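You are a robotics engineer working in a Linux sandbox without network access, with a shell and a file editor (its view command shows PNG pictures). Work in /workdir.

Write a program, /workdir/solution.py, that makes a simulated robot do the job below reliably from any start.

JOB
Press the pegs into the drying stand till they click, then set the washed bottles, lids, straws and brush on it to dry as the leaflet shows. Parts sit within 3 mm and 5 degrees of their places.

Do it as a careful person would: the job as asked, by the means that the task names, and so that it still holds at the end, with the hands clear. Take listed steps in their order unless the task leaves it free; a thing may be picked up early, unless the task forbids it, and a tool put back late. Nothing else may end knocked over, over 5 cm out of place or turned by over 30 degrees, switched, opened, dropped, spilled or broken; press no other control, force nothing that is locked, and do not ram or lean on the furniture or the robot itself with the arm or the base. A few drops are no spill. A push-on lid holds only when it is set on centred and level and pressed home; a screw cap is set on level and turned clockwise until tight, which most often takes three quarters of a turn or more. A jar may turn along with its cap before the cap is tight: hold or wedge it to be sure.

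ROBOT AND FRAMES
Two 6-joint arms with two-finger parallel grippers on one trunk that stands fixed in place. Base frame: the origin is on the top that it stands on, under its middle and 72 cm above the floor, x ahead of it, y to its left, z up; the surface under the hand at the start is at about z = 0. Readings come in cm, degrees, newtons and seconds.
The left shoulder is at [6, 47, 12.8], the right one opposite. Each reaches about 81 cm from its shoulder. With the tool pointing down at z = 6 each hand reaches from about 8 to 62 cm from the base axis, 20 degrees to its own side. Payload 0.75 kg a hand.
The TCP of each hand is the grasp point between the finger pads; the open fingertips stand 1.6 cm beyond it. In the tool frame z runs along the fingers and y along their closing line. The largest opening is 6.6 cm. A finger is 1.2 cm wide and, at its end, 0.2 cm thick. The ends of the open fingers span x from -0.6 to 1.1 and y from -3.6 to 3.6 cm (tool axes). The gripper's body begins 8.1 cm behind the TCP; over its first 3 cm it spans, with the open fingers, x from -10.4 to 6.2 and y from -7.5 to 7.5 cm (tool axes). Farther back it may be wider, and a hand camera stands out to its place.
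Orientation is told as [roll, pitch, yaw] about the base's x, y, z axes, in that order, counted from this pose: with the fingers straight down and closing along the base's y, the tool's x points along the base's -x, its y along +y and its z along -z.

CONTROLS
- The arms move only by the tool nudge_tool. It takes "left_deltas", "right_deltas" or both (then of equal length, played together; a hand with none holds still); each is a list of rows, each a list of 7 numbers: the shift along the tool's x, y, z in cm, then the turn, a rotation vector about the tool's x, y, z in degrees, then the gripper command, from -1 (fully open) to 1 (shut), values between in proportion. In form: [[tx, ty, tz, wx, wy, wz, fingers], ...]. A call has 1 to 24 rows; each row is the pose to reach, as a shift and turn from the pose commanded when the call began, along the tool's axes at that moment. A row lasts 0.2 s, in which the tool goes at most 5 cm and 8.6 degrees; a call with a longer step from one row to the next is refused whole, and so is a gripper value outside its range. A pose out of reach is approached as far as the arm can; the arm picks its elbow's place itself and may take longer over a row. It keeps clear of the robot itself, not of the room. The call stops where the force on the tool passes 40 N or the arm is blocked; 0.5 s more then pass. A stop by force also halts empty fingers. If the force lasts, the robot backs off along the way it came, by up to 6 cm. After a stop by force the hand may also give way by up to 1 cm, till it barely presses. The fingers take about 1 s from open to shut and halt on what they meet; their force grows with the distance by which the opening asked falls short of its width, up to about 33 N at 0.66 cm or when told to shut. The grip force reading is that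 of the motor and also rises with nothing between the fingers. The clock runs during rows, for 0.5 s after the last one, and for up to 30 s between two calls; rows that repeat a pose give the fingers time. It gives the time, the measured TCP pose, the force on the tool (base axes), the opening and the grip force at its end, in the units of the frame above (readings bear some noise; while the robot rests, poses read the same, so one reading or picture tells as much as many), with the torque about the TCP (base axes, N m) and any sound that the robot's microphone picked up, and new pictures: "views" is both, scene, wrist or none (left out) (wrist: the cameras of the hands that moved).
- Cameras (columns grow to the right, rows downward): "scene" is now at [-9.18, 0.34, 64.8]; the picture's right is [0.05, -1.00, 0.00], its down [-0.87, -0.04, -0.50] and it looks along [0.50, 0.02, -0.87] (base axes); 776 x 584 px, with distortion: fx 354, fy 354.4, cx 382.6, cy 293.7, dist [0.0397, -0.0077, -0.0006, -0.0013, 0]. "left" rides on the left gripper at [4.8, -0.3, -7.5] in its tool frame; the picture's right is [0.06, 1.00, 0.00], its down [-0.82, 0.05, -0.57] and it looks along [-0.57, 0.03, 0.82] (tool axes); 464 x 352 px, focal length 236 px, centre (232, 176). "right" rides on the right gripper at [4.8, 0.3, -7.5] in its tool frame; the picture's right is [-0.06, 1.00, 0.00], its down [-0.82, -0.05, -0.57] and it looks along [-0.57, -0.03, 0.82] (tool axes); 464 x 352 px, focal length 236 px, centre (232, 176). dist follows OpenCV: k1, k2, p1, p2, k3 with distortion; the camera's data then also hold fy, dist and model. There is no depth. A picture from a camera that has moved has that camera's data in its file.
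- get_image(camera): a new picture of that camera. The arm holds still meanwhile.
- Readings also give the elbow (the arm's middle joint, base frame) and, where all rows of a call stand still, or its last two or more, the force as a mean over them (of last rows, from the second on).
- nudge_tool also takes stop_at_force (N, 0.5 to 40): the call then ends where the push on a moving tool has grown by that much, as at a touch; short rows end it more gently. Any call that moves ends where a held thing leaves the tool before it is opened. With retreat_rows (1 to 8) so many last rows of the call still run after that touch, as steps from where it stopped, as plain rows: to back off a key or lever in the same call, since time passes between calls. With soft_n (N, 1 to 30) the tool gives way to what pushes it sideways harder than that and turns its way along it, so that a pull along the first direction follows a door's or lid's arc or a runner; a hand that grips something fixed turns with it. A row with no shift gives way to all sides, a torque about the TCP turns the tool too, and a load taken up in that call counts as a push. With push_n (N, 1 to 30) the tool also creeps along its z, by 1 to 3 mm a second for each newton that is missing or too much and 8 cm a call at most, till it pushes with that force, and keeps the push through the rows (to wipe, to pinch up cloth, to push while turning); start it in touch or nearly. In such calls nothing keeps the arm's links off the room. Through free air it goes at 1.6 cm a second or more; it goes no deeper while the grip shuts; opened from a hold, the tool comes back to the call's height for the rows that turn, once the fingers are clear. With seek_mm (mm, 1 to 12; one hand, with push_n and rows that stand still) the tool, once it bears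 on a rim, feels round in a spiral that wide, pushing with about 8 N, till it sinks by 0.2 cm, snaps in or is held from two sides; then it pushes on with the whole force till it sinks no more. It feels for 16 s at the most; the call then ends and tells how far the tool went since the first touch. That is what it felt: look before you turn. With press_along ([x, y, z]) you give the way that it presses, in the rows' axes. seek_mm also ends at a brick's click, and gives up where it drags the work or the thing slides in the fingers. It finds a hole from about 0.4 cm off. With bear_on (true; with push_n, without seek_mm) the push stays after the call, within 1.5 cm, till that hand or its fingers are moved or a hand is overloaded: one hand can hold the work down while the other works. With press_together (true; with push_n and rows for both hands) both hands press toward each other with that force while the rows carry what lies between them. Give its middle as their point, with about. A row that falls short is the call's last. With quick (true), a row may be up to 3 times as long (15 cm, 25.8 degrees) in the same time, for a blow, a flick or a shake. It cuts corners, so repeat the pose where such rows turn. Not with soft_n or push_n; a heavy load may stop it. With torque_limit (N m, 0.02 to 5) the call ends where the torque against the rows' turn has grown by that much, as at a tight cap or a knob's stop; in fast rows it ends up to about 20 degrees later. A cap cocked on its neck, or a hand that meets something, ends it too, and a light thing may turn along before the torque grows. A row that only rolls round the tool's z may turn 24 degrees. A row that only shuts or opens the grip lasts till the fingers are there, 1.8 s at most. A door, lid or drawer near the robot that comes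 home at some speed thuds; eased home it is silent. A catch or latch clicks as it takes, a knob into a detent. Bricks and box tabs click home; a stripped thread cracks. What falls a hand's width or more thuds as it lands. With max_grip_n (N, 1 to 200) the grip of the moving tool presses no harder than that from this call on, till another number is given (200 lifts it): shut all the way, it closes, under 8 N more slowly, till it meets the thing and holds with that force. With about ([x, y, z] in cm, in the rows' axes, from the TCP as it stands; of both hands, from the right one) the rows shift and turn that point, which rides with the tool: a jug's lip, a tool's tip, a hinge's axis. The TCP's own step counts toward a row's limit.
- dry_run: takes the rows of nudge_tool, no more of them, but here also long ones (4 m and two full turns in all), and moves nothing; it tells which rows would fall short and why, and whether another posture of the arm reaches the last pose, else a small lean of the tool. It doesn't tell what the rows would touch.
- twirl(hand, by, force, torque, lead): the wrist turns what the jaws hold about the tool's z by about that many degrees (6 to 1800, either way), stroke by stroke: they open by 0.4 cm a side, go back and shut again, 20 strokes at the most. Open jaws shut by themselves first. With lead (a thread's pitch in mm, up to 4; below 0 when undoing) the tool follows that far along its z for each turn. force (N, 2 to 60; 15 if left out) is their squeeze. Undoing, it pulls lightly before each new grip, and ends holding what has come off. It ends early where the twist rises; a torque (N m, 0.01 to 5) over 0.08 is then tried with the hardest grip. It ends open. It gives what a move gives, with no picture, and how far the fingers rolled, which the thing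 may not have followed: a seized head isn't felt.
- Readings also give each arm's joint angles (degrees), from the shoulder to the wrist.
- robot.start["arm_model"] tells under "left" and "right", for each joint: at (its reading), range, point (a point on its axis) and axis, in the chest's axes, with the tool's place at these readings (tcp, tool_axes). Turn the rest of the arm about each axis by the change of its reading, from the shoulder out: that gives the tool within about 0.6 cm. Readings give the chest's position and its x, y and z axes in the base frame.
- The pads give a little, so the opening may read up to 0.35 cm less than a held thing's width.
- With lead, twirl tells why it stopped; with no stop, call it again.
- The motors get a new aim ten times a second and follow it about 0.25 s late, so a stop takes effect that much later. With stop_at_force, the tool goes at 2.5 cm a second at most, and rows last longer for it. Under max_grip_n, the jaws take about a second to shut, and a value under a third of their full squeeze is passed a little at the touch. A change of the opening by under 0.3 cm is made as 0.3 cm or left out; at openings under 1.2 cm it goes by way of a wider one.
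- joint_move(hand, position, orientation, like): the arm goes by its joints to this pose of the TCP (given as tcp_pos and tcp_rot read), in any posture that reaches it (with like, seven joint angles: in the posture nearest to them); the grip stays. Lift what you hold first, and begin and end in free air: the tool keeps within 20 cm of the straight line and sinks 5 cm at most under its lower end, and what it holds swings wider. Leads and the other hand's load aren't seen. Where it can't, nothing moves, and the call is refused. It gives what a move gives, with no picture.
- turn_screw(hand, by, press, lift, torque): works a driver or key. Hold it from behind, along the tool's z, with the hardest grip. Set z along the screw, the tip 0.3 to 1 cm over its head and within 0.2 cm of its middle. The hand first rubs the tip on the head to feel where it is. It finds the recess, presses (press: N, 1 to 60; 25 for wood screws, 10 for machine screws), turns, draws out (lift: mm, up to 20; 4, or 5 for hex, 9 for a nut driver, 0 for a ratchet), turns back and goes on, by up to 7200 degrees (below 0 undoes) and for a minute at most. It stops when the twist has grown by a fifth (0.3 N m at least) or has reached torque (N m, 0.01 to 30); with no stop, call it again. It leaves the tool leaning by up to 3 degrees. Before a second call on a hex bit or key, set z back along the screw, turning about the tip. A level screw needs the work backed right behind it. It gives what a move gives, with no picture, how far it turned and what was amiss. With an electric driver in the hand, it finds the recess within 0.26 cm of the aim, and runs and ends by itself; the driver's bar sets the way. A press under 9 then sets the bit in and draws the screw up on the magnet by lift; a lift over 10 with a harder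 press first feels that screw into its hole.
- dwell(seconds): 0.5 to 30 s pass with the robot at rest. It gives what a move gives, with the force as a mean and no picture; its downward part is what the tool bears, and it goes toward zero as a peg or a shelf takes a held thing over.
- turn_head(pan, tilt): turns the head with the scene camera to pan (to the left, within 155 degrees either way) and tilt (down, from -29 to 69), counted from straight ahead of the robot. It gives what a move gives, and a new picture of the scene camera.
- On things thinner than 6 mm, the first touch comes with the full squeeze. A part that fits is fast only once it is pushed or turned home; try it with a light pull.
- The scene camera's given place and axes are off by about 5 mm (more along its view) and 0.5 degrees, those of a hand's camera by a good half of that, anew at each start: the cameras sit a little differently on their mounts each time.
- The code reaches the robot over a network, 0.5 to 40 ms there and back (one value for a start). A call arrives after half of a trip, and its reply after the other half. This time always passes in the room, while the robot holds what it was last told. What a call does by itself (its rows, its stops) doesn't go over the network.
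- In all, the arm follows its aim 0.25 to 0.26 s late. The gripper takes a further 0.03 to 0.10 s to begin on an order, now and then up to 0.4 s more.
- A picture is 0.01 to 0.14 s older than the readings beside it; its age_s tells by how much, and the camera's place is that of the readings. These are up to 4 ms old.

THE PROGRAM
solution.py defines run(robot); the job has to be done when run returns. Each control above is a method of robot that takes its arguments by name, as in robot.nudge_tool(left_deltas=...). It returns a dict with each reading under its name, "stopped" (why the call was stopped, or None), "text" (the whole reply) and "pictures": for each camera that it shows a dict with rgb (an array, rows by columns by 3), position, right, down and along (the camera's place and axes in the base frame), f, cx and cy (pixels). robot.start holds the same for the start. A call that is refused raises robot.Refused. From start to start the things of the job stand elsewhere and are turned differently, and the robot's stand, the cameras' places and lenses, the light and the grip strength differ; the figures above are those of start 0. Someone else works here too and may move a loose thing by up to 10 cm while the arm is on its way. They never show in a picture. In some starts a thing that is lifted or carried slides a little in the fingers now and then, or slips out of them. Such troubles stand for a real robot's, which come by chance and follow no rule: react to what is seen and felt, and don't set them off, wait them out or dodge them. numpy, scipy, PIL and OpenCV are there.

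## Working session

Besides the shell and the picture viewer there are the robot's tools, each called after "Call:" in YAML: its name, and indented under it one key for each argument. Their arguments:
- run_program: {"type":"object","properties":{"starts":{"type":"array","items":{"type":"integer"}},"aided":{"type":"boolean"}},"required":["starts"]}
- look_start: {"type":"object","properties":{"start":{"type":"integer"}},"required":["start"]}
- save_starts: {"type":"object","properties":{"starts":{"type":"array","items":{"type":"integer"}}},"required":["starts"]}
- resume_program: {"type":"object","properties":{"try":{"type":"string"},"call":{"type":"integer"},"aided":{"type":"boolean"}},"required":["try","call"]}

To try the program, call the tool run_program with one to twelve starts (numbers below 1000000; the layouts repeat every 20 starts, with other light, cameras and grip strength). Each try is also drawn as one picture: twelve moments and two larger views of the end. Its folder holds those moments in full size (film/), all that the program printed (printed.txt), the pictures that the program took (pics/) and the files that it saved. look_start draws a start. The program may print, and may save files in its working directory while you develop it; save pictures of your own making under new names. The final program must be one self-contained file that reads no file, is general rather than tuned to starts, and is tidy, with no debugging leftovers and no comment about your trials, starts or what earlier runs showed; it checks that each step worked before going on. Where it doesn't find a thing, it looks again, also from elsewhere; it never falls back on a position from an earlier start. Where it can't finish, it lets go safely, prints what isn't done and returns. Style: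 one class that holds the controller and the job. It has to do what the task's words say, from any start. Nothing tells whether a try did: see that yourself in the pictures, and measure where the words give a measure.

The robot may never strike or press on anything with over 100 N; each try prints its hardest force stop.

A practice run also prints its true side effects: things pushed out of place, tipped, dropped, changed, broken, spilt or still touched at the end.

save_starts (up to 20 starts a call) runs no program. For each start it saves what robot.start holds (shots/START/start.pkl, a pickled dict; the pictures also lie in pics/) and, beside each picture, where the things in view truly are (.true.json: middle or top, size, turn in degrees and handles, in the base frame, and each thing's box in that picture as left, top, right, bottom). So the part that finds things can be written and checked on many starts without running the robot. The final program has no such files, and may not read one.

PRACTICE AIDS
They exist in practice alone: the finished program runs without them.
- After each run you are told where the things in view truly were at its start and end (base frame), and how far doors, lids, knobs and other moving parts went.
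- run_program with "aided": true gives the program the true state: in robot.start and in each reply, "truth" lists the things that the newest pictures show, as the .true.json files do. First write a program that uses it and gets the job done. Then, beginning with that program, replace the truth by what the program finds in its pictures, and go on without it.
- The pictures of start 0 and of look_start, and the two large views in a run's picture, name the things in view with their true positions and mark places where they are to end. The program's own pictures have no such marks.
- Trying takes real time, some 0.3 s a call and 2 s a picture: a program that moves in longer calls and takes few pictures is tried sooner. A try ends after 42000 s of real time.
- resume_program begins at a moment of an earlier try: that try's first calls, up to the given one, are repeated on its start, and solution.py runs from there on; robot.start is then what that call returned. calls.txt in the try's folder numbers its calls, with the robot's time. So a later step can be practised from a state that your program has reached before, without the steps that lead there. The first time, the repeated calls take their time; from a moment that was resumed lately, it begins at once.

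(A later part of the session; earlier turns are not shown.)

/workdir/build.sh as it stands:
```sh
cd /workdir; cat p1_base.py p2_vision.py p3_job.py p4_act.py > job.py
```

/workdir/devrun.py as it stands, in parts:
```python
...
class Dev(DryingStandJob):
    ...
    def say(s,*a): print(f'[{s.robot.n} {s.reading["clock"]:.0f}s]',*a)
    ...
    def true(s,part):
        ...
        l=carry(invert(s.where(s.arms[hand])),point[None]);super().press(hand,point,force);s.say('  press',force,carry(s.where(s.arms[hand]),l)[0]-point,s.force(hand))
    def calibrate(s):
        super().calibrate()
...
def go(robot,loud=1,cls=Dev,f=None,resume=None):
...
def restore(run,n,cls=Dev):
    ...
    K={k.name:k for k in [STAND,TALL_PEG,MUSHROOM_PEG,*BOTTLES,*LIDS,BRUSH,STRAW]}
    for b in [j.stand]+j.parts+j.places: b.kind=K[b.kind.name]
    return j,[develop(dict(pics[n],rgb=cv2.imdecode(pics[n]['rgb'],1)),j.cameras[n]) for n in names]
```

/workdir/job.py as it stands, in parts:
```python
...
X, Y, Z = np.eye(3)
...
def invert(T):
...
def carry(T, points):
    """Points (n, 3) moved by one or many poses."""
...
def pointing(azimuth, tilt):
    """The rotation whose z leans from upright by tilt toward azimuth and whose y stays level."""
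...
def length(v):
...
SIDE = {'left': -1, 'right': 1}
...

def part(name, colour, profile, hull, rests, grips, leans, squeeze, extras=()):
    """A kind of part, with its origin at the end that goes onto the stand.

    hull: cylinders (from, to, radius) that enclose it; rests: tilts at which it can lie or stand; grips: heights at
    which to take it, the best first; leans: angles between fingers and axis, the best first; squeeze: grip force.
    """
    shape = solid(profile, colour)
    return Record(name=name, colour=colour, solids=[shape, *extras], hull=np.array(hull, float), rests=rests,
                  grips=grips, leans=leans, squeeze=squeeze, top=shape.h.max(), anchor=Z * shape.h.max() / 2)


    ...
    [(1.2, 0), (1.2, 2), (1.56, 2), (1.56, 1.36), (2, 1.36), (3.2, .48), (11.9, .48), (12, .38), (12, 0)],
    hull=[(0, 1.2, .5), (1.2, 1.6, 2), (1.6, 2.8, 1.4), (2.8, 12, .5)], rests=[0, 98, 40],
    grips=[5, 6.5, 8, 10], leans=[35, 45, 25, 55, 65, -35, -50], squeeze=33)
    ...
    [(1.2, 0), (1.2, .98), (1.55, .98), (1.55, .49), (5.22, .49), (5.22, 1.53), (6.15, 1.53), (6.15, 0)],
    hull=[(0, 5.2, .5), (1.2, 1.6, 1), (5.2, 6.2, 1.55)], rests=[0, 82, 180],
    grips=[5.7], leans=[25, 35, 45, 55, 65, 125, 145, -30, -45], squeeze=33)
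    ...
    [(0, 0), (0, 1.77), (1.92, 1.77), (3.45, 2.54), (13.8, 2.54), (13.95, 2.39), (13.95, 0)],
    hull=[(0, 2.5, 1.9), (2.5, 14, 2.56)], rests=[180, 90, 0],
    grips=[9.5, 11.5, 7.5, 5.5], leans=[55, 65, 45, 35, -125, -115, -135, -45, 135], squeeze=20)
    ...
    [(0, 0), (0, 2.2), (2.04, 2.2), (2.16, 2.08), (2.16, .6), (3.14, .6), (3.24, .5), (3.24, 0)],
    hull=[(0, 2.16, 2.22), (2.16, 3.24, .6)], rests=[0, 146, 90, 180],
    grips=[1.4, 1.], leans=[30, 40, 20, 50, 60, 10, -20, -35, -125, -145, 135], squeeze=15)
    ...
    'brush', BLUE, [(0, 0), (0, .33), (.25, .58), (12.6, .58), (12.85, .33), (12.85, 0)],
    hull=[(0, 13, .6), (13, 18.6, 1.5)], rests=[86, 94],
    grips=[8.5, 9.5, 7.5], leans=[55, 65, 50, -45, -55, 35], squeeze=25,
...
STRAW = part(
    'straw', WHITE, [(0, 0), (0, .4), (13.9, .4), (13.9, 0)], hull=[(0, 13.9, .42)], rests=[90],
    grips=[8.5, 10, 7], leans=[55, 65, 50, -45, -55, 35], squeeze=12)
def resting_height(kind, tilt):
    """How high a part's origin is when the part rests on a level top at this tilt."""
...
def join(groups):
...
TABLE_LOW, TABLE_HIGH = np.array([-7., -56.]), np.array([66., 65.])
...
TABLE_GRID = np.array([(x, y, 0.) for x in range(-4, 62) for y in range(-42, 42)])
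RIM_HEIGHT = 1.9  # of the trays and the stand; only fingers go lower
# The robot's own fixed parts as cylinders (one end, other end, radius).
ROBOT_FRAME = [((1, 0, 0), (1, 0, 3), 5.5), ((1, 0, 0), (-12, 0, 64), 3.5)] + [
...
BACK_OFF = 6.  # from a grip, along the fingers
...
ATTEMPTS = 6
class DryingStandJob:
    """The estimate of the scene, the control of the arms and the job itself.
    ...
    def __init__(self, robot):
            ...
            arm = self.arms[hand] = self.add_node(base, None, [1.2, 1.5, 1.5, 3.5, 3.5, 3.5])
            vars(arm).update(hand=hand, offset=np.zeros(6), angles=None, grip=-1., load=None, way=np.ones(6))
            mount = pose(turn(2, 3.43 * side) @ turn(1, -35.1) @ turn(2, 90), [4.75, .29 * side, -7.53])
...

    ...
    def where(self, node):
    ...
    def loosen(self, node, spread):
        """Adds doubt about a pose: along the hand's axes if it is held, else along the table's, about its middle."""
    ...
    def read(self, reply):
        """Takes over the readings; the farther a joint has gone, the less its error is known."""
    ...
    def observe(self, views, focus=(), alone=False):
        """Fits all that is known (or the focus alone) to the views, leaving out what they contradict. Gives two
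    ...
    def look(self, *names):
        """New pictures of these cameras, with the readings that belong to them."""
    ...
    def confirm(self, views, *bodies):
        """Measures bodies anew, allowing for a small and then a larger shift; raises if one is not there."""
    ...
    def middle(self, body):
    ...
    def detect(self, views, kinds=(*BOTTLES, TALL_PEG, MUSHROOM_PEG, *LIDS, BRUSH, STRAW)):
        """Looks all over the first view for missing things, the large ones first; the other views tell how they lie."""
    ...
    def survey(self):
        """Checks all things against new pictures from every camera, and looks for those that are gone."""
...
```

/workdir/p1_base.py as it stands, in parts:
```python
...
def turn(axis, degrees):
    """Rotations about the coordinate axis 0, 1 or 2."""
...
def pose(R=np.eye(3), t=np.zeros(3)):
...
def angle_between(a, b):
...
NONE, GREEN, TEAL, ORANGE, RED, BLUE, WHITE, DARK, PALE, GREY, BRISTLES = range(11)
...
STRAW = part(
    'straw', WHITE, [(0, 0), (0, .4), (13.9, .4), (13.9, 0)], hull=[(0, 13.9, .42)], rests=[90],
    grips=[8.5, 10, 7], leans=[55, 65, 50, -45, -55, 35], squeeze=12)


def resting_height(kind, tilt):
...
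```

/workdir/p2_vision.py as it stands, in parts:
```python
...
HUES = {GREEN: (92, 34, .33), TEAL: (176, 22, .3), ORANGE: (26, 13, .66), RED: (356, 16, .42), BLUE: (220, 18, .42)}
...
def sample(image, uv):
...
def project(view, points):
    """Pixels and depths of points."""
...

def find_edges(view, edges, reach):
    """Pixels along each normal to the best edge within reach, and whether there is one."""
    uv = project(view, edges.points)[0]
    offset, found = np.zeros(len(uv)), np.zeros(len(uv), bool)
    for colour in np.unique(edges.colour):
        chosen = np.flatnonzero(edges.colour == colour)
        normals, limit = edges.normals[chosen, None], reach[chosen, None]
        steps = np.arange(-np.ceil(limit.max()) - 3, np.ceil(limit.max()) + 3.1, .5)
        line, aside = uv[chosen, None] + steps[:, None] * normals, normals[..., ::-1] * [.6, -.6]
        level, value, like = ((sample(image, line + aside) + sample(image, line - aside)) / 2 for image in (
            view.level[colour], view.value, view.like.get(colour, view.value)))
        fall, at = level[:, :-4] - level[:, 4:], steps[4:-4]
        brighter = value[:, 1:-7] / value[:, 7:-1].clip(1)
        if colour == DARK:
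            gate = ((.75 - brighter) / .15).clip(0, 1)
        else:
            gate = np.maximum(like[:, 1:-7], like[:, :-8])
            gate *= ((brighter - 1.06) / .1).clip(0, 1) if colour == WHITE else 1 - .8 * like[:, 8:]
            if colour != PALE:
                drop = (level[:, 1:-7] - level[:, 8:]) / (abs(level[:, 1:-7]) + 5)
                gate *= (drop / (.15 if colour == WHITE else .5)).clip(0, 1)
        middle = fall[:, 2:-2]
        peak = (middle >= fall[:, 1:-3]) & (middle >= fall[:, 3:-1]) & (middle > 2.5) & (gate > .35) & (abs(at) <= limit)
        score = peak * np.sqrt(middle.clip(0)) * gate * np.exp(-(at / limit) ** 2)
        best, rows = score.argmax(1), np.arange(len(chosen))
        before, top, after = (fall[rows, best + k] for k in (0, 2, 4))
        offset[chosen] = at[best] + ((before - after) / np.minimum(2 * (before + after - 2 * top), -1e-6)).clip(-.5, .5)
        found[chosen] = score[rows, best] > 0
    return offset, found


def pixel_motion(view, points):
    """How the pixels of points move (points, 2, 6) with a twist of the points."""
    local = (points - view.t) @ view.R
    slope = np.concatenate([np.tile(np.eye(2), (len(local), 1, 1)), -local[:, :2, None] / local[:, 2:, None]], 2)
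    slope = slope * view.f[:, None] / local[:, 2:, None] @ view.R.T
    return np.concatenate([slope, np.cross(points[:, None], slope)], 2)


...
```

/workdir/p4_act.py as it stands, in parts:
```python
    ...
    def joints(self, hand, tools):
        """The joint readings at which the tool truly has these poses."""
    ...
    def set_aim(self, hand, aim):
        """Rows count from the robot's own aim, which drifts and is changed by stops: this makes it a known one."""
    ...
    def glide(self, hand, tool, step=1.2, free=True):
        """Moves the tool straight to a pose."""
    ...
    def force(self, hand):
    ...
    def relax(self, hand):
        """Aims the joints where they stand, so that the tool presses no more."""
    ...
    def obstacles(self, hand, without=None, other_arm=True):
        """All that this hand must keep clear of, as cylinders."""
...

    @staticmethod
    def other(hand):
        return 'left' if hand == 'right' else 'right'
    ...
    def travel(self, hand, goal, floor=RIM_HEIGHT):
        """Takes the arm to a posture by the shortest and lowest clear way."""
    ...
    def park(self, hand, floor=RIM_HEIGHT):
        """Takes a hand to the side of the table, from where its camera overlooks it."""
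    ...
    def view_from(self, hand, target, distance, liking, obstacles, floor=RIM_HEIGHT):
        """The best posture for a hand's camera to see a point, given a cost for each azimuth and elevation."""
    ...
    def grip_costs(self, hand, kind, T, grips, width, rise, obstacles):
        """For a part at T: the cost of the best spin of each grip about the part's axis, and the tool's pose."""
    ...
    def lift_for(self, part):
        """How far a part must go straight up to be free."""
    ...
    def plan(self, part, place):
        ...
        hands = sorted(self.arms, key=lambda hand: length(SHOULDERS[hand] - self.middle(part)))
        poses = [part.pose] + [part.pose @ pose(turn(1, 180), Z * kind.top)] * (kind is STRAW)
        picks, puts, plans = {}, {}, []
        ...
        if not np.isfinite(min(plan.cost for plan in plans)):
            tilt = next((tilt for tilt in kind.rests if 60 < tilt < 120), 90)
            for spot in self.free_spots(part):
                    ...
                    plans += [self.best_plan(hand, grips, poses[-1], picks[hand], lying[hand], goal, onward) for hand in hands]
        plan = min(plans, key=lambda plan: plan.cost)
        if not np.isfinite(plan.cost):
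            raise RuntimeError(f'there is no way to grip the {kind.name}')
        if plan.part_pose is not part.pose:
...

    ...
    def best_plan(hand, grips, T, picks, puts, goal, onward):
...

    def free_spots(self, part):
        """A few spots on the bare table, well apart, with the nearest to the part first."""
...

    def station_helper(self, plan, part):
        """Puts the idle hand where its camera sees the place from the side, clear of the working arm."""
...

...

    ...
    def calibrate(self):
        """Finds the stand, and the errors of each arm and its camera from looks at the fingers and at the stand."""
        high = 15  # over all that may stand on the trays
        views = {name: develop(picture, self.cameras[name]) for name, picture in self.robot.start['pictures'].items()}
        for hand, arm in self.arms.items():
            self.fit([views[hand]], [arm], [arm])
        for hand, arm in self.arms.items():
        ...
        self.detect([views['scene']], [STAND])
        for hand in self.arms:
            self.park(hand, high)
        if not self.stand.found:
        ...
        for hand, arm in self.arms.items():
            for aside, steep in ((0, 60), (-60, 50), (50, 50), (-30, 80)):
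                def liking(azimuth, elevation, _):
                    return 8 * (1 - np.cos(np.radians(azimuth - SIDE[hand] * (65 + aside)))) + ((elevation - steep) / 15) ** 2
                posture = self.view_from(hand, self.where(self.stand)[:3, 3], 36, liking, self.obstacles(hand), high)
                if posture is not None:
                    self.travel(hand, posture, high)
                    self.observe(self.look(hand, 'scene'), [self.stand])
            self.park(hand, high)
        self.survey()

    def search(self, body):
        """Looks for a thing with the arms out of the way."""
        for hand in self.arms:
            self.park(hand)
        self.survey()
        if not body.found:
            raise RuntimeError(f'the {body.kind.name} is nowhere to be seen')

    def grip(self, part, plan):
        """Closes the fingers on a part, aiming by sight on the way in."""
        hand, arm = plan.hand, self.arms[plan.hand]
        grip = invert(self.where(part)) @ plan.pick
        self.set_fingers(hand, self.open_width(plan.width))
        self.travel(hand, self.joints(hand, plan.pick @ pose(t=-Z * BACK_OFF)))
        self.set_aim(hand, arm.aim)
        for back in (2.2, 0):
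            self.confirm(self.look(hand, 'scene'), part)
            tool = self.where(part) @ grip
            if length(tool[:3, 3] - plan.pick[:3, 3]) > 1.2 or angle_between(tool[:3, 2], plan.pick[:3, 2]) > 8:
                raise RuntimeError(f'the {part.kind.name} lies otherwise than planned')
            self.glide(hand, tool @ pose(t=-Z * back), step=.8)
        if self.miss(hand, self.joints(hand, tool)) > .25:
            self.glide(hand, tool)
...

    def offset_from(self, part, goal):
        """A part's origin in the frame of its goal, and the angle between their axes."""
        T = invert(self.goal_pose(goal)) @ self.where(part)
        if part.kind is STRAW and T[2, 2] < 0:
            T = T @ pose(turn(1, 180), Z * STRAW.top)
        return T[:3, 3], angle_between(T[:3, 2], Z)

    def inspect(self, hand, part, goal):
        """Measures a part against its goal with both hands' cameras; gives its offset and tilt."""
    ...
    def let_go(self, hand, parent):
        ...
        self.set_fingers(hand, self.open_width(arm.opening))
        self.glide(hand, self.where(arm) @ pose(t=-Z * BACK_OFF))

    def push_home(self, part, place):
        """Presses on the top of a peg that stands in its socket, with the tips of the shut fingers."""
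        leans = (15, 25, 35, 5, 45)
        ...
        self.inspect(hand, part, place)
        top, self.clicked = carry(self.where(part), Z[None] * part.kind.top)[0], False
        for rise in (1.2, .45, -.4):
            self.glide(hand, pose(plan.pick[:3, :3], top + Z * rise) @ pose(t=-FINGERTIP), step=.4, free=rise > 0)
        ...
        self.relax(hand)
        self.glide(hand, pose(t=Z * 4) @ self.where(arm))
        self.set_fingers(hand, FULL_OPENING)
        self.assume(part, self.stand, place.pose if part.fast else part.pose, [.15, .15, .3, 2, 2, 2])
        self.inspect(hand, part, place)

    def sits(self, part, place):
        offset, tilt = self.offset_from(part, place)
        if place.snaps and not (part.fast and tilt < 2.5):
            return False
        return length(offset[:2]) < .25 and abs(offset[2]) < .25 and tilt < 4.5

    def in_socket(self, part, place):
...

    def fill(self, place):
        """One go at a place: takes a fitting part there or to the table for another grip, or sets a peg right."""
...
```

View /workdir/v/a.png

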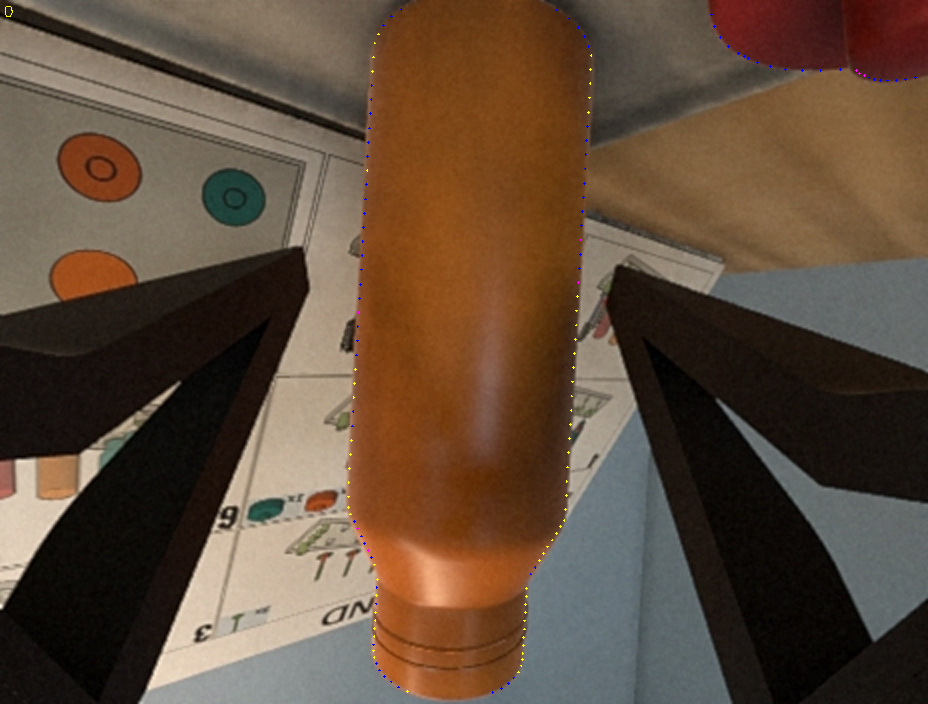

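```bash
cd /workdir; python3 - <<'E'
s=open('p2_vision.py').read()
a=s.index("def find_edges");b=s.index("def pixel_motion")
s=s[:a]+'''def find_edges(view, edges, reach):
    """Pixels along each normal to the best edge within reach, and whether there is one."""
    def at(values, outward):
        return np.roll(values, -int(2 * outward), 1)[:, 8:-8]

    uv = project(view, edges.points)[0]
    offset, found = np.zeros(len(uv)), np.zeros(len(uv), bool)
    for colour in np.unique(edges.colour):
        chosen = np.flatnonzero(edges.colour == colour)
        normals, limit = edges.normals[chosen, None], reach[chosen, None]
        steps = np.arange(-np.ceil(limit.max()) - 4, np.ceil(limit.max()) + 4.1, .5)
        line, aside = uv[chosen, None] + steps[:, None] * normals, normals[..., ::-1] * [.6, -.6]
        level, value, like = ((sample(image, line + aside) + sample(image, line - aside)) / 2 for image in (
            view.level[colour], view.value, view.like.get(colour, view.value)))
        falls = np.array([at(level, shift - 1) - at(level, shift + 1) for shift in (-1, -.5, 0, .5, 1)])
        brighter, steps = at(value, -1.5) / at(value, 1.5).clip(1), steps[8:-8]
        if colour == DARK:
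            gate = ((.75 - brighter) / .15).clip(0, 1)
        else:
            gate = np.maximum(at(like, -1.5), at(like, -2))
            if colour in HUES:  # a glossy flank looks pale at its very edge
                gate = np.maximum(gate, .7 * at(like, -4))
            gate *= ((brighter - 1.06) / .1).clip(0, 1) if colour == WHITE else 1 - .8 * at(like, 2)
            if colour != PALE:
                drop = (at(level, -1.5) - at(level, 2)) / (abs(at(level, -1.5)) + 5)
                gate *= (drop / (.15 if colour == WHITE else .5)).clip(0, 1)
        peak = (falls[2] >= falls[1:4].max(0)) & (falls[2] > 2.5) & (gate > .35) & (abs(steps) <= limit)
        score = peak * np.sqrt(falls[2].clip(0)) * gate * np.exp(-(steps / limit) ** 2)
        best, rows = score.argmax(1), np.arange(len(chosen))
        before, top, after = falls[::2, rows, best]
        between = (before - after) / np.minimum(2 * (before + after - 2 * top), -1e-6)
        offset[chosen], found[chosen] = steps[best] + between.clip(-.5, .5), score[rows, best] > 0
    return offset, found


'''+s[b:]
open('p2_vision.py','w').write(s)
s=open('p4_act.py').read()
a=s.index("    def offset_from");b=s.index("    def inspect")
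s=s[:a]+'''    def offset_from(self, part, goal):
        """How far a part's origin is from its goal, and the angle between their axes."""
        T, target = self.where(part), self.goal_pose(goal)
        if part.kind is STRAW and T[:3, 2] @ target[:3, 2] < 0:
            T = T @ END_FOR_END
        return T[:3, 3] - target[:3, 3], angle_between(T[:3, 2], target[:3, 2])

'''+s[b:]
s=s.replace("[part.pose @ pose(turn(1, 180), Z * kind.top)] * (kind is STRAW)","[part.pose @ END_FOR_END] * (kind is STRAW)")
open('p4_act.py','w').write(s)
s=open('p1_base.py').read()
s=s.replace("leans=[55, 65, 50, -45, -55, 35], squeeze=12)\n","leans=[55, 65, 50, -45, -55, 35], squeeze=12)\nEND_FOR_END = pose(turn(1, 180), Z * STRAW.top)  # a straw may go in either way\n")
open('p1_base.py','w').write(s)
E
sh build.sh; python3 - <<'E'
from devrun import *
j,v=restore('018_start0',365)
part=j.nodes[15]
j.confirm(v,part);print(j.tally)
E
cat > solution.py <<'E'
import sys; sys.path.insert(0,'/workdir')
import devrun
from devrun import *
def f(j):
    for p in j.places[9:]+j.places[7:9]:
        for _ in range(3):
            if p.part is None: j.fill(p)
def run(robot): devrun.go(robot,2,f=f,resume=('018_start0',357))
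E
sed -n '355,358p' runs/018_start0/calls.txt; wc -l runs/018_start0/calls.txt; head -3 runs/018_start0/calls.txt
```

```text
[365 716s]   obs [('orange bottle', 132.0, 0.74)] wrong []
{7: (np.int64(178), np.float64(0.949438202247191)), 8: (np.int64(7), np.float64(0.7142857142857143)), 9: (np.int64(38), np.float64(1.0)), 10: (np.int64(38), np.float64(1.0)), 11: (np.int64(14), np.float64(1.0)), 12: (np.int64(12), np.float64(1.0)), 13: (np.int64(14), np.float64(1.0)), 14: (np.int64(20), np.float64(0.95)), 15: (np.int64(132), np.float64(0.7424242424242424)), 16: (np.int64(32), np.float64(1.0)), 17: (np.int64(32), np.float64(1.0)), 18: (np.int64(15), np.float64(1.0)), 19: (np.int64(17), np.float64(1.0)), 20: (np.int64(38), np.float64(1.0)), 21: (np.int64(44), np.float64(1.0)), 22: (np.int64(42), np.float64(1.0)), 23: (np.int64(44), np.float64(0.9772727272727273))}
355 691.6 s nudge_tool
356 692.3 s nudge_tool
357 693.6 s nudge_tool
358 703.9 s nudge_tool
365 runs/018_start0/calls.txt
1 0.9 s joint_move
2 1.7 s joint_move
3 8.1 s nudge_tool
```

```bash
cd /workdir; python3 - <<'E'
s=open('p4_act.py').read()

# --- table goals shared by plan and set_down
old=s[s.index("            tilt = next((tilt for tilt in kind.rests"):s.index("        plan = min(plans, key=lambda plan: plan.cost)\n        if not np.isfinite(plan.cost):\n            raise RuntimeError(f'there is no way to grip")]
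new='''            things = {hand: self.obstacles(hand, part, other_arm=False) for hand in hands}
            for goal in self.table_goals(part):
                lying = {hand: self.grip_costs(hand, kind, goal.pose, grips.poses, grips.width, 3, things[hand]) for hand in hands}
                onward = goal.cost + min((lying[hand][0] + puts[hand][0] + grips.cost).min() for hand in hands)
                plans += [self.best_plan(hand, grips, poses[-1], picks[hand], lying[hand], goal, onward) for hand in hands]
'''
s=s.replace(old,new)
a=s.index("    def free_spots");b=s.index("    def station_helper")
s=s[:a]+'''    def table_goals(self, part):
        """Ways to lay a part down on a few spots of bare table: near the part, and far from the table's edges."""
        kind, room = part.kind, max(part.kind.hull[:, 1].max() / 2, 4) + 2
        inside = np.minimum(TABLE_GRID[:, :2] - TABLE_LOW, TABLE_HIGH - TABLE_GRID[:, :2]).min(1)
        costs, spots = length(TABLE_GRID - self.middle(part)) / 15 + (18 - inside).clip(0) / 3, []
        for i in sorted(np.flatnonzero(self.bare)[::3], key=lambda i: costs[i]):
            around = length(TABLE_GRID - TABLE_GRID[i]) < room
            if (around.sum() > 3 * room ** 2 and self.bare[around].mean() > .97 and len(spots) < 6
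                    and (length(TABLE_GRID[spots] - TABLE_GRID[i]) > 7).all()):
                spots.append(i)
        return [Record(pose=pose(R, TABLE_GRID[i] - R @ kind.anchor * [1, 1, 0] + Z * resting_height(kind, tilt)),
                       cost=costs[i], entry=0, slack=.4, snaps=False, kind=None)
                for i in spots for tilt in kind.lies for R in pointing(np.arange(0, 360, 30 if tilt else 360), tilt)]

'''+s[b:]

# --- search
a=s.index("    def search");b=s.index("    def grip(self")
s=s[:a]+'''    def search(self, body):
        """Looks for a thing with the arms out of the way, and then from nearer by with the hands' cameras."""
        floor = RIM_HEIGHT if self.stand.ever_found else TALLEST
        for hand in self.arms:
            self.park(hand, floor)
        self.survey()
        last = self.middle(body) * [1, 1, 0]
        targets = [last] * 2 * body.ever_found + sorted(LOOKOUTS, key=lambda target: length(target - last))
        for target in targets:
            if body.found:
                return
            hand, aside = 'left' if target[1] > 0 else 'right', self.random.uniform(-70, 70)
            if self.arms[hand].load is None:
                self.park(self.other(hand), floor)
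                if self.look_at(hand, target, 30, SIDE[hand] * 65 + aside, 65, max(floor, 10)):
                    views = self.look(hand, 'scene')
                    self.observe(views)
                    self.detect(views, [body.kind])
        if not body.found:
            raise RuntimeError(f'the {body.kind.name} is nowhere to be seen')

'''+s[b:]
s=s.replace('''            for aside, steep in ((0, 60), (-60, 50), (50, 50), (-30, 80)):
                def liking(azimuth, elevation, _):
                    return 8 * (1 - np.cos(np.radians(azimuth - SIDE[hand] * (65 + aside)))) + ((elevation - steep) / 15) ** 2
                posture = self.view_from(hand, self.where(self.stand)[:3, 3], 36, liking, self.obstacles(hand), high)
                if posture is not None:
                    self.travel(hand, posture, high)
                    self.observe(self.look(hand, 'scene'), [self.stand])
            self.park(hand, high)
''','''            for azimuth, elevation in ((65, 60), (5, 50), (115, 50), (35, 80)):
                if self.look_at(hand, self.where(self.stand)[:3, 3], 36, SIDE[hand] * azimuth, elevation, TALLEST):
                    self.observe(self.look(hand, 'scene'), [self.stand])
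            self.park(hand, TALLEST)
''').replace("        high = 15  # over all that may stand on the trays\n","").replace("self.park(hand, high)","self.park(hand, TALLEST)")
s=s.replace('''        for hand, arm in self.arms.items():
            for azimuth, elevation in ((65''','''        for hand in self.arms:
            for azimuth, elevation in ((65''')
s=s.replace('''    @staticmethod
    def grips_of''','''    def look_at(self, hand, target, distance, azimuth, elevation, floor=RIM_HEIGHT):
        """Aims a hand's camera at a point from about this direction; tells whether it could."""
        def liking(azimuths, elevations, _):
            return 8 * (1 - np.cos(np.radians(azimuths - azimuth))) + ((elevations - elevation) / 15) ** 2
        posture = self.view_from(hand, target, distance, liking, self.obstacles(hand), floor)
        if posture is not None:
            self.travel(hand, posture, floor)
        return posture is not None

    @staticmethod
    def grips_of''')

# --- engagement flag, recovery and main loop
s=s.replace('''        self.set_aim(hand, arm.aim)
        for back''','''        self.set_aim(hand, arm.aim)
        arm.close = True
        for back''')
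s=s.replace('''        self.glide(hand, self.where(arm) @ pose(t=-Z * BACK_OFF))

    def push_home''','''        self.glide(hand, self.where(arm) @ pose(t=-Z * BACK_OFF))
        arm.close = False

    def push_home''')
s=s.replace('''        top, self.clicked = carry(self.where(part), Z[None] * part.kind.top)[0], False
''','''        top, self.clicked, arm.close = carry(self.where(part), Z[None] * part.kind.top)[0], False, True
''').replace('''        self.glide(hand, pose(t=Z * 4) @ self.where(arm))
''','''        self.glide(hand, pose(t=Z * 4) @ self.where(arm))
        arm.close = False
''')
a=s.index("    def fill")
s=s[:a]+'''    def carry_to(self, hand, goal):
        """Puts the held part on its goal; after a mishap it is drawn out, measured anew and tried again."""
        arm = self.arms[hand]
        for tries_left in (2, 1, 0):
            try:
                return self.put(hand, goal)
            except RuntimeError as trouble:
                if arm.load is None or arm.load.fast or not tries_left:
                    raise
                print(f'Again: {trouble}')
            self.draw_out(hand)
            self.survey()
            if not self.stand.found:
                self.search(self.stand)

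    def draw_out(self, hand):
        arm = self.arms[hand]
        self.relax(hand)
        self.glide(hand, pose(t=Z * self.lift_for(arm.load)) @ self.where(arm))

    def lay_aside(self, hand):
        """Lays the held part on the bare table, by feel if it cannot be seen."""
        arm = self.arms[hand]
        part, things = arm.load, self.obstacles(hand)
        ways = [(*self.grip_costs(hand, part.kind, goal.pose, invert(part.pose)[None], arm.opening, 3, things), goal)
                for goal in self.table_goals(part)]
        if not ways:
            raise RuntimeError(f'there is no room to lay the {part.kind.name} down')
        _, tools, goal = min(ways, key=lambda way: way[0][0] + way[2].cost)
        self.travel(hand, self.joints(hand, pose(t=Z * 4) @ tools[0]))
        with suppress(RuntimeError):
            self.inspect(hand, part, goal)
        for rise in np.arange(3, -.5, -.4):
            if self.lower_to(hand, goal, rise, free=False)[2] > rise + .45:
                break
        self.relax(hand)
        self.let_go(hand, None)

    def free_hand(self, hand):
        """After a step that failed: gets the hand empty and clear of things."""
        arm = self.arms[hand]
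        if arm.load is not None and not arm.load.fast:
            self.draw_out(hand)
            self.lay_aside(hand)
        elif arm.close:
            self.relax(hand)
            self.let_go(hand, self.stand)

    def attempt(self, step, *arguments):
        """Runs a step, and tells whether it worked; if not, the hands are got free."""
        try:
            step(*arguments)
            return True
        except (RuntimeError, self.robot.Refused) as trouble:
            print(f'Setback: {trouble}')
        for hand in 3 * list(self.arms):
            with suppress(RuntimeError, self.robot.Refused):
                self.free_hand(hand)
        return False

    def fill(self, place):
        """One go at a place: takes a fitting part there or to the table for another grip, or sets a peg right."""
        for hand in self.arms:
            self.free_hand(hand)
        self.survey()
        if not self.stand.found:
            self.search(self.stand)
        taken = [other.part for other in self.places]
        free = [part for part in self.parts if part.kind is place.kind and not any(part is other for other in taken)]
        if not any(part.found for part in free):
            self.search(free[0])
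        target = self.goal_pose(place)[:3, 3]
        part = min((part for part in free if part.found), key=lambda part: length(self.where(part)[:3, 3] - target))
        if self.in_socket(part, place) and not part.fast:
            self.push_home(part, place)
        else:
            plan = self.plan(part, place)
            self.station_helper(plan, part)
            if self.in_socket(part, place):
                self.grip(part, plan)
                self.straighten(plan.hand, place)
                self.set_free(plan.hand, place)
            else:
                self.pick(part, plan)
                self.carry_to(plan.hand, plan.goal)
        if self.sits(part, place):
            place.part = part

    def check(self):
        """Measures all that has been placed once more, from both sides, and leaves the hands clear."""
        for hand in self.arms:
            self.park(hand)
        self.survey()
        for place in self.places:
            if place.part is not None:
                self.loosen(place.part, [.15, .15, .1, 1.5, 1.5, 1])
        for hand in self.arms:
            for azimuth in (35, 100):
                if self.look_at(hand, self.where(self.stand)[:3, 3] + Z * 6, 30, SIDE[hand] * azimuth, 45):
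                    self.observe(self.look(hand, 'scene'))
            self.park(hand)
        for place in self.places:
            if place.part is not None and not self.sits(place.part, place, 1.15):
                place.part = None

    def run(self):
        if any(self.attempt(self.calibrate) for _ in range(3)):
            for _ in range(3):
                for place in self.places:
                    for _ in range(ATTEMPTS):
                        if place.part is None and (place.support is None or place.support.part is not None):
                            self.attempt(self.fill, place)
                if self.attempt(self.check) and all(place.part is not None for place in self.places):
                    return
        for hand in self.arms:
            self.attempt(self.park, hand)
        print('Not done or not checked:', ', '.join(place.kind.name for place in self.places if place.part is None) or 'all')


def run(robot):
    DryingStandJob(robot).run()
'''
s=s.replace('''    def sits(self, part, place):
        offset, tilt = self.offset_from(part, place)
        if place.snaps and not (part.fast and tilt < 2.5):
            return False
        return length(offset[:2]) < .25 and abs(offset[2]) < .25 and tilt < 4.5
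''','''    def sits(self, part, place, leeway=1.):
        offset, tilt = self.offset_from(part, place)
        if place.snaps and not (part.fast and tilt < 2.5 * leeway ** 3):
            return False
        return length(offset[:2]) < .25 * leeway and abs(offset[2]) < .25 * leeway and tilt < 4.4 * leeway
''')
open('p4_act.py','w').write(s)

s=open('p3_job.py').read()
s=s.replace("load=None, way=np.ones(6))","load=None, close=False, way=np.ones(6))")
open('p3_job.py','w').write(s)
s=open('p2_vision.py').read()
s=s.replace("RIM_HEIGHT = 1.9  # of the trays and the stand; only fingers go lower\n","LOOKOUTS = [np.array([x, y, 0.]) for x in (12, 30, 48) for y in (-38, -13, 13, 38)]\nRIM_HEIGHT = 1.9  # of the trays and the stand; only fingers go lower\nTALLEST = 15.  # of all that may stand on the trays\n")
open('p2_vision.py','w').write(s)
s=open('p1_base.py').read()
s=s.replace("def part(name, colour, profile, hull, rests, grips,","def part(name, colour, profile, hull, rests, lies, grips,")
s=s.replace("""rests: tilts at which it can lie or stand; grips: heights at
    which to take it, the best first; leans: angles between fingers and axis, the best first; squeeze: grip force.""","""rests: tilts at which it may be found; lies: tilts at which
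    to lay it down; grips: heights at which to take it, the best first; leans: angles between fingers and axis, the
    best first; squeeze: grip force.""")
s=s.replace("rests=rests,\n                  grips=grips, leans=leans, squeeze=squeeze, top","rests=rests,\n                  lies=lies, grips=grips, leans=leans, squeeze=squeeze, top")
s=s.replace("rests=[0, 98, 40],","rests=[0, 98, 40], lies=[98],").replace("rests=[0, 82, 180],","rests=[0, 82, 180], lies=[82],").replace("rests=[180, 90, 0],","rests=[180, 90, 0], lies=[90],").replace("rests=[0, 146, 90, 180],","rests=[0, 146, 90, 180], lies=[0, 90],").replace("rests=[86, 94],","rests=[86, 94], lies=[86],").replace("rests=[90],","rests=[90], lies=[90],")
open('p1_base.py','w').write(s)
s=open('devrun.py').read()
s=s.replace("    for b in [j.stand]+j.parts+j.places:","    for a in j.arms.values(): vars(a).setdefault('close',False)\n    for b in [j.stand]+j.parts+j.places:")
s=s.replace("    def calibrate(s):","""    def check(s):
        try: super().check()
        finally:
            for p in s.places:
                q=p.part or min((b for b in s.parts if b.kind is p.kind),key=lambda b:length(s.offset_from(b,p)[0]))
                o,t=s.offset_from(q,p);s.say('CHECK',p.kind.name,p.part is not None,o,'%.1f'%t,s.true(q))
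    def calibrate(s):""")
open('devrun.py','w').write(s)
E
sh build.sh; python3 -m pyflakes job.py 2>/dev/null; python3 - <<'E'
from devrun import *
j,v=restore('018_start0',357)
j.loud=0
j.observe(v)
for pl in j.places[7:9]:
    part=[p for p in j.parts if p.kind is pl.kind][0]
    j.plan(part,pl)
    print({tuple((g.pose@np.r_[part.kind.anchor,1])[:2].round()):round(g.cost,1) for g in j.table_goals(part)})
E
cat > solution.py <<'E'
import sys; sys.path.insert(0,'/workdir')
import devrun
from devrun import *
def f(j):
    for p in j.places:
        for _ in range(3):
            if p.part is None: j.attempt(j.fill,p)
    j.check()
def run(robot): devrun.go(robot,2,f=f,resume=('018_start0',357))
E
```

```text
[357 694s] PLAN orange bottle left cost 12.2 h 9.5 lean -125 at [40.56 41.96  7.27] q [  30.    2.  148. -107.   42.  144.] [ 45.  47.  63.  31.  51. 117.] [45.    6.97  2.56] 7.5s
{(np.float64(48.0), np.float64(15.0)): np.float64(1.9), (np.float64(46.0), np.float64(8.0)): np.float64(2.3), (np.float64(45.0), np.float64(0.0)): np.float64(2.9), (np.float64(44.0), np.float64(-7.0)): np.float64(3.3), (np.float64(9.0), np.float64(11.0)): np.float64(3.7), (np.float64(48.0), np.float64(-15.0)): np.float64(3.9)}
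[357 694s] PLAN teal bottle left cost 9.1 h 9.5 lean -125 at [40.27 25.45  7.36] q [ 57.  20. 117. -68.  65. 131.] [ 45.  47.  63.  31.  51. 117.] [45.    6.97  2.56] 7.7s
{(np.float64(48.0), np.float64(15.0)): np.float64(1.0), (np.float64(46.0), np.float64(8.0)): np.float64(1.3), (np.float64(45.0), np.float64(0.0)): np.float64(1.8), (np.float64(44.0), np.float64(-7.0)): np.float64(2.2), (np.float64(48.0), np.float64(-15.0)): np.float64(2.8), (np.float64(9.0), np.float64(11.0)): np.float64(3.0)}
```

Call:
resume_program:
  try: "018_start0"
  call: 357
  aided: true

```text
start 0: the program ran to its end; ended at 1455 s after 353 calls; force stops 1, the hardest at 44 N; side effects: none; picture: runs/019_start0/film.png
truly, at the start (base frame, cm): drying stand base middle [24.2, 2.9, 2.4], turned -98.0 degrees; teal open bottle middle [39.7, 25.5, 7.4], turned -1.0 degrees; teal bottle lid middle [32.0, 33.9, 2.1], turned -1.0 degrees; thick straw middle [20.2, 34.0, 1.8], turned -1.0 degrees; orange open bottle middle [40.0, 41.9, 7.4], turned -1.0 degrees; orange bottle lid middle [31.9, 25.7, 2.1], turned -1.0 degrees; thick straw middle [23.4, 34.0, 1.8], turned -1.0 degrees; red open bottle middle [39.8, 33.7, 7.4], turned -1.0 degrees; red bottle lid middle [32.2, 42.1, 2.1], turned -1.0 degrees; thick straw middle [26.6, 33.9, 1.8], turned -1.0 degrees; small brush middle [21.5, -31.6, 2.5], turned 86.0 degrees; tall peg middle [38.2, -25.1, 6.6], turned -3.0 degrees; mushroom peg middle [29.7, -24.7, 3.7], turned -3.0 degrees; tall peg middle [37.8, -32.6, 6.6], turned -3.0 degrees; mushroom peg middle [29.3, -32.1, 3.7], turned -3.0 degrees; tall peg middle [37.4, -40.1, 6.6], turned -3.0 degrees
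truly, at the end (base frame, cm): drying stand base middle [24.0, 2.7, 2.4], turned -98.0 degrees; teal open bottle middle [29.7, 12.7, 9.6], turned -98.0 degrees; teal bottle lid middle [21.3, 13.8, 7.1], turned -73.0 degrees; thick straw middle [19.8, 34.1, 1.8], turned -1.0 degrees; orange open bottle middle [28.6, 4.4, 9.6], turned 33.0 degrees; orange bottle lid middle [20.1, 5.6, 7.1], turned 98.0 degrees; thick straw middle [23.1, -9.9, 7.8], turned -1.0 degrees; red open bottle middle [27.5, -3.9, 9.6], turned 8.0 degrees; red bottle lid middle [19.0, -2.6, 7.1], turned -121.0 degrees; thick straw middle [26.2, 34.0, 1.8], turned -1.0 degrees; small brush middle [27.7, -10.3, 10.1], turned 139.0 degrees; tall peg middle [29.8, 12.8, 7.0], turned 113.0 degrees; tall peg middle [28.6, 4.5, 7.0], turned 73.0 degrees; mushroom peg middle [20.1, 5.7, 4.1], turned 124.0 degrees; tall peg middle [27.5, -3.8, 7.0], turned 70.0 degrees; mushroom peg middle [19.0, -2.7, 4.1], turned 118.0 degrees
[710 1455s] CHECK straw False [ 6.69 -0.9   0.17] 2.1 TRUE [12.6   0.86  7.8 ] tilt 2
[710 1455s] END real 819s
```

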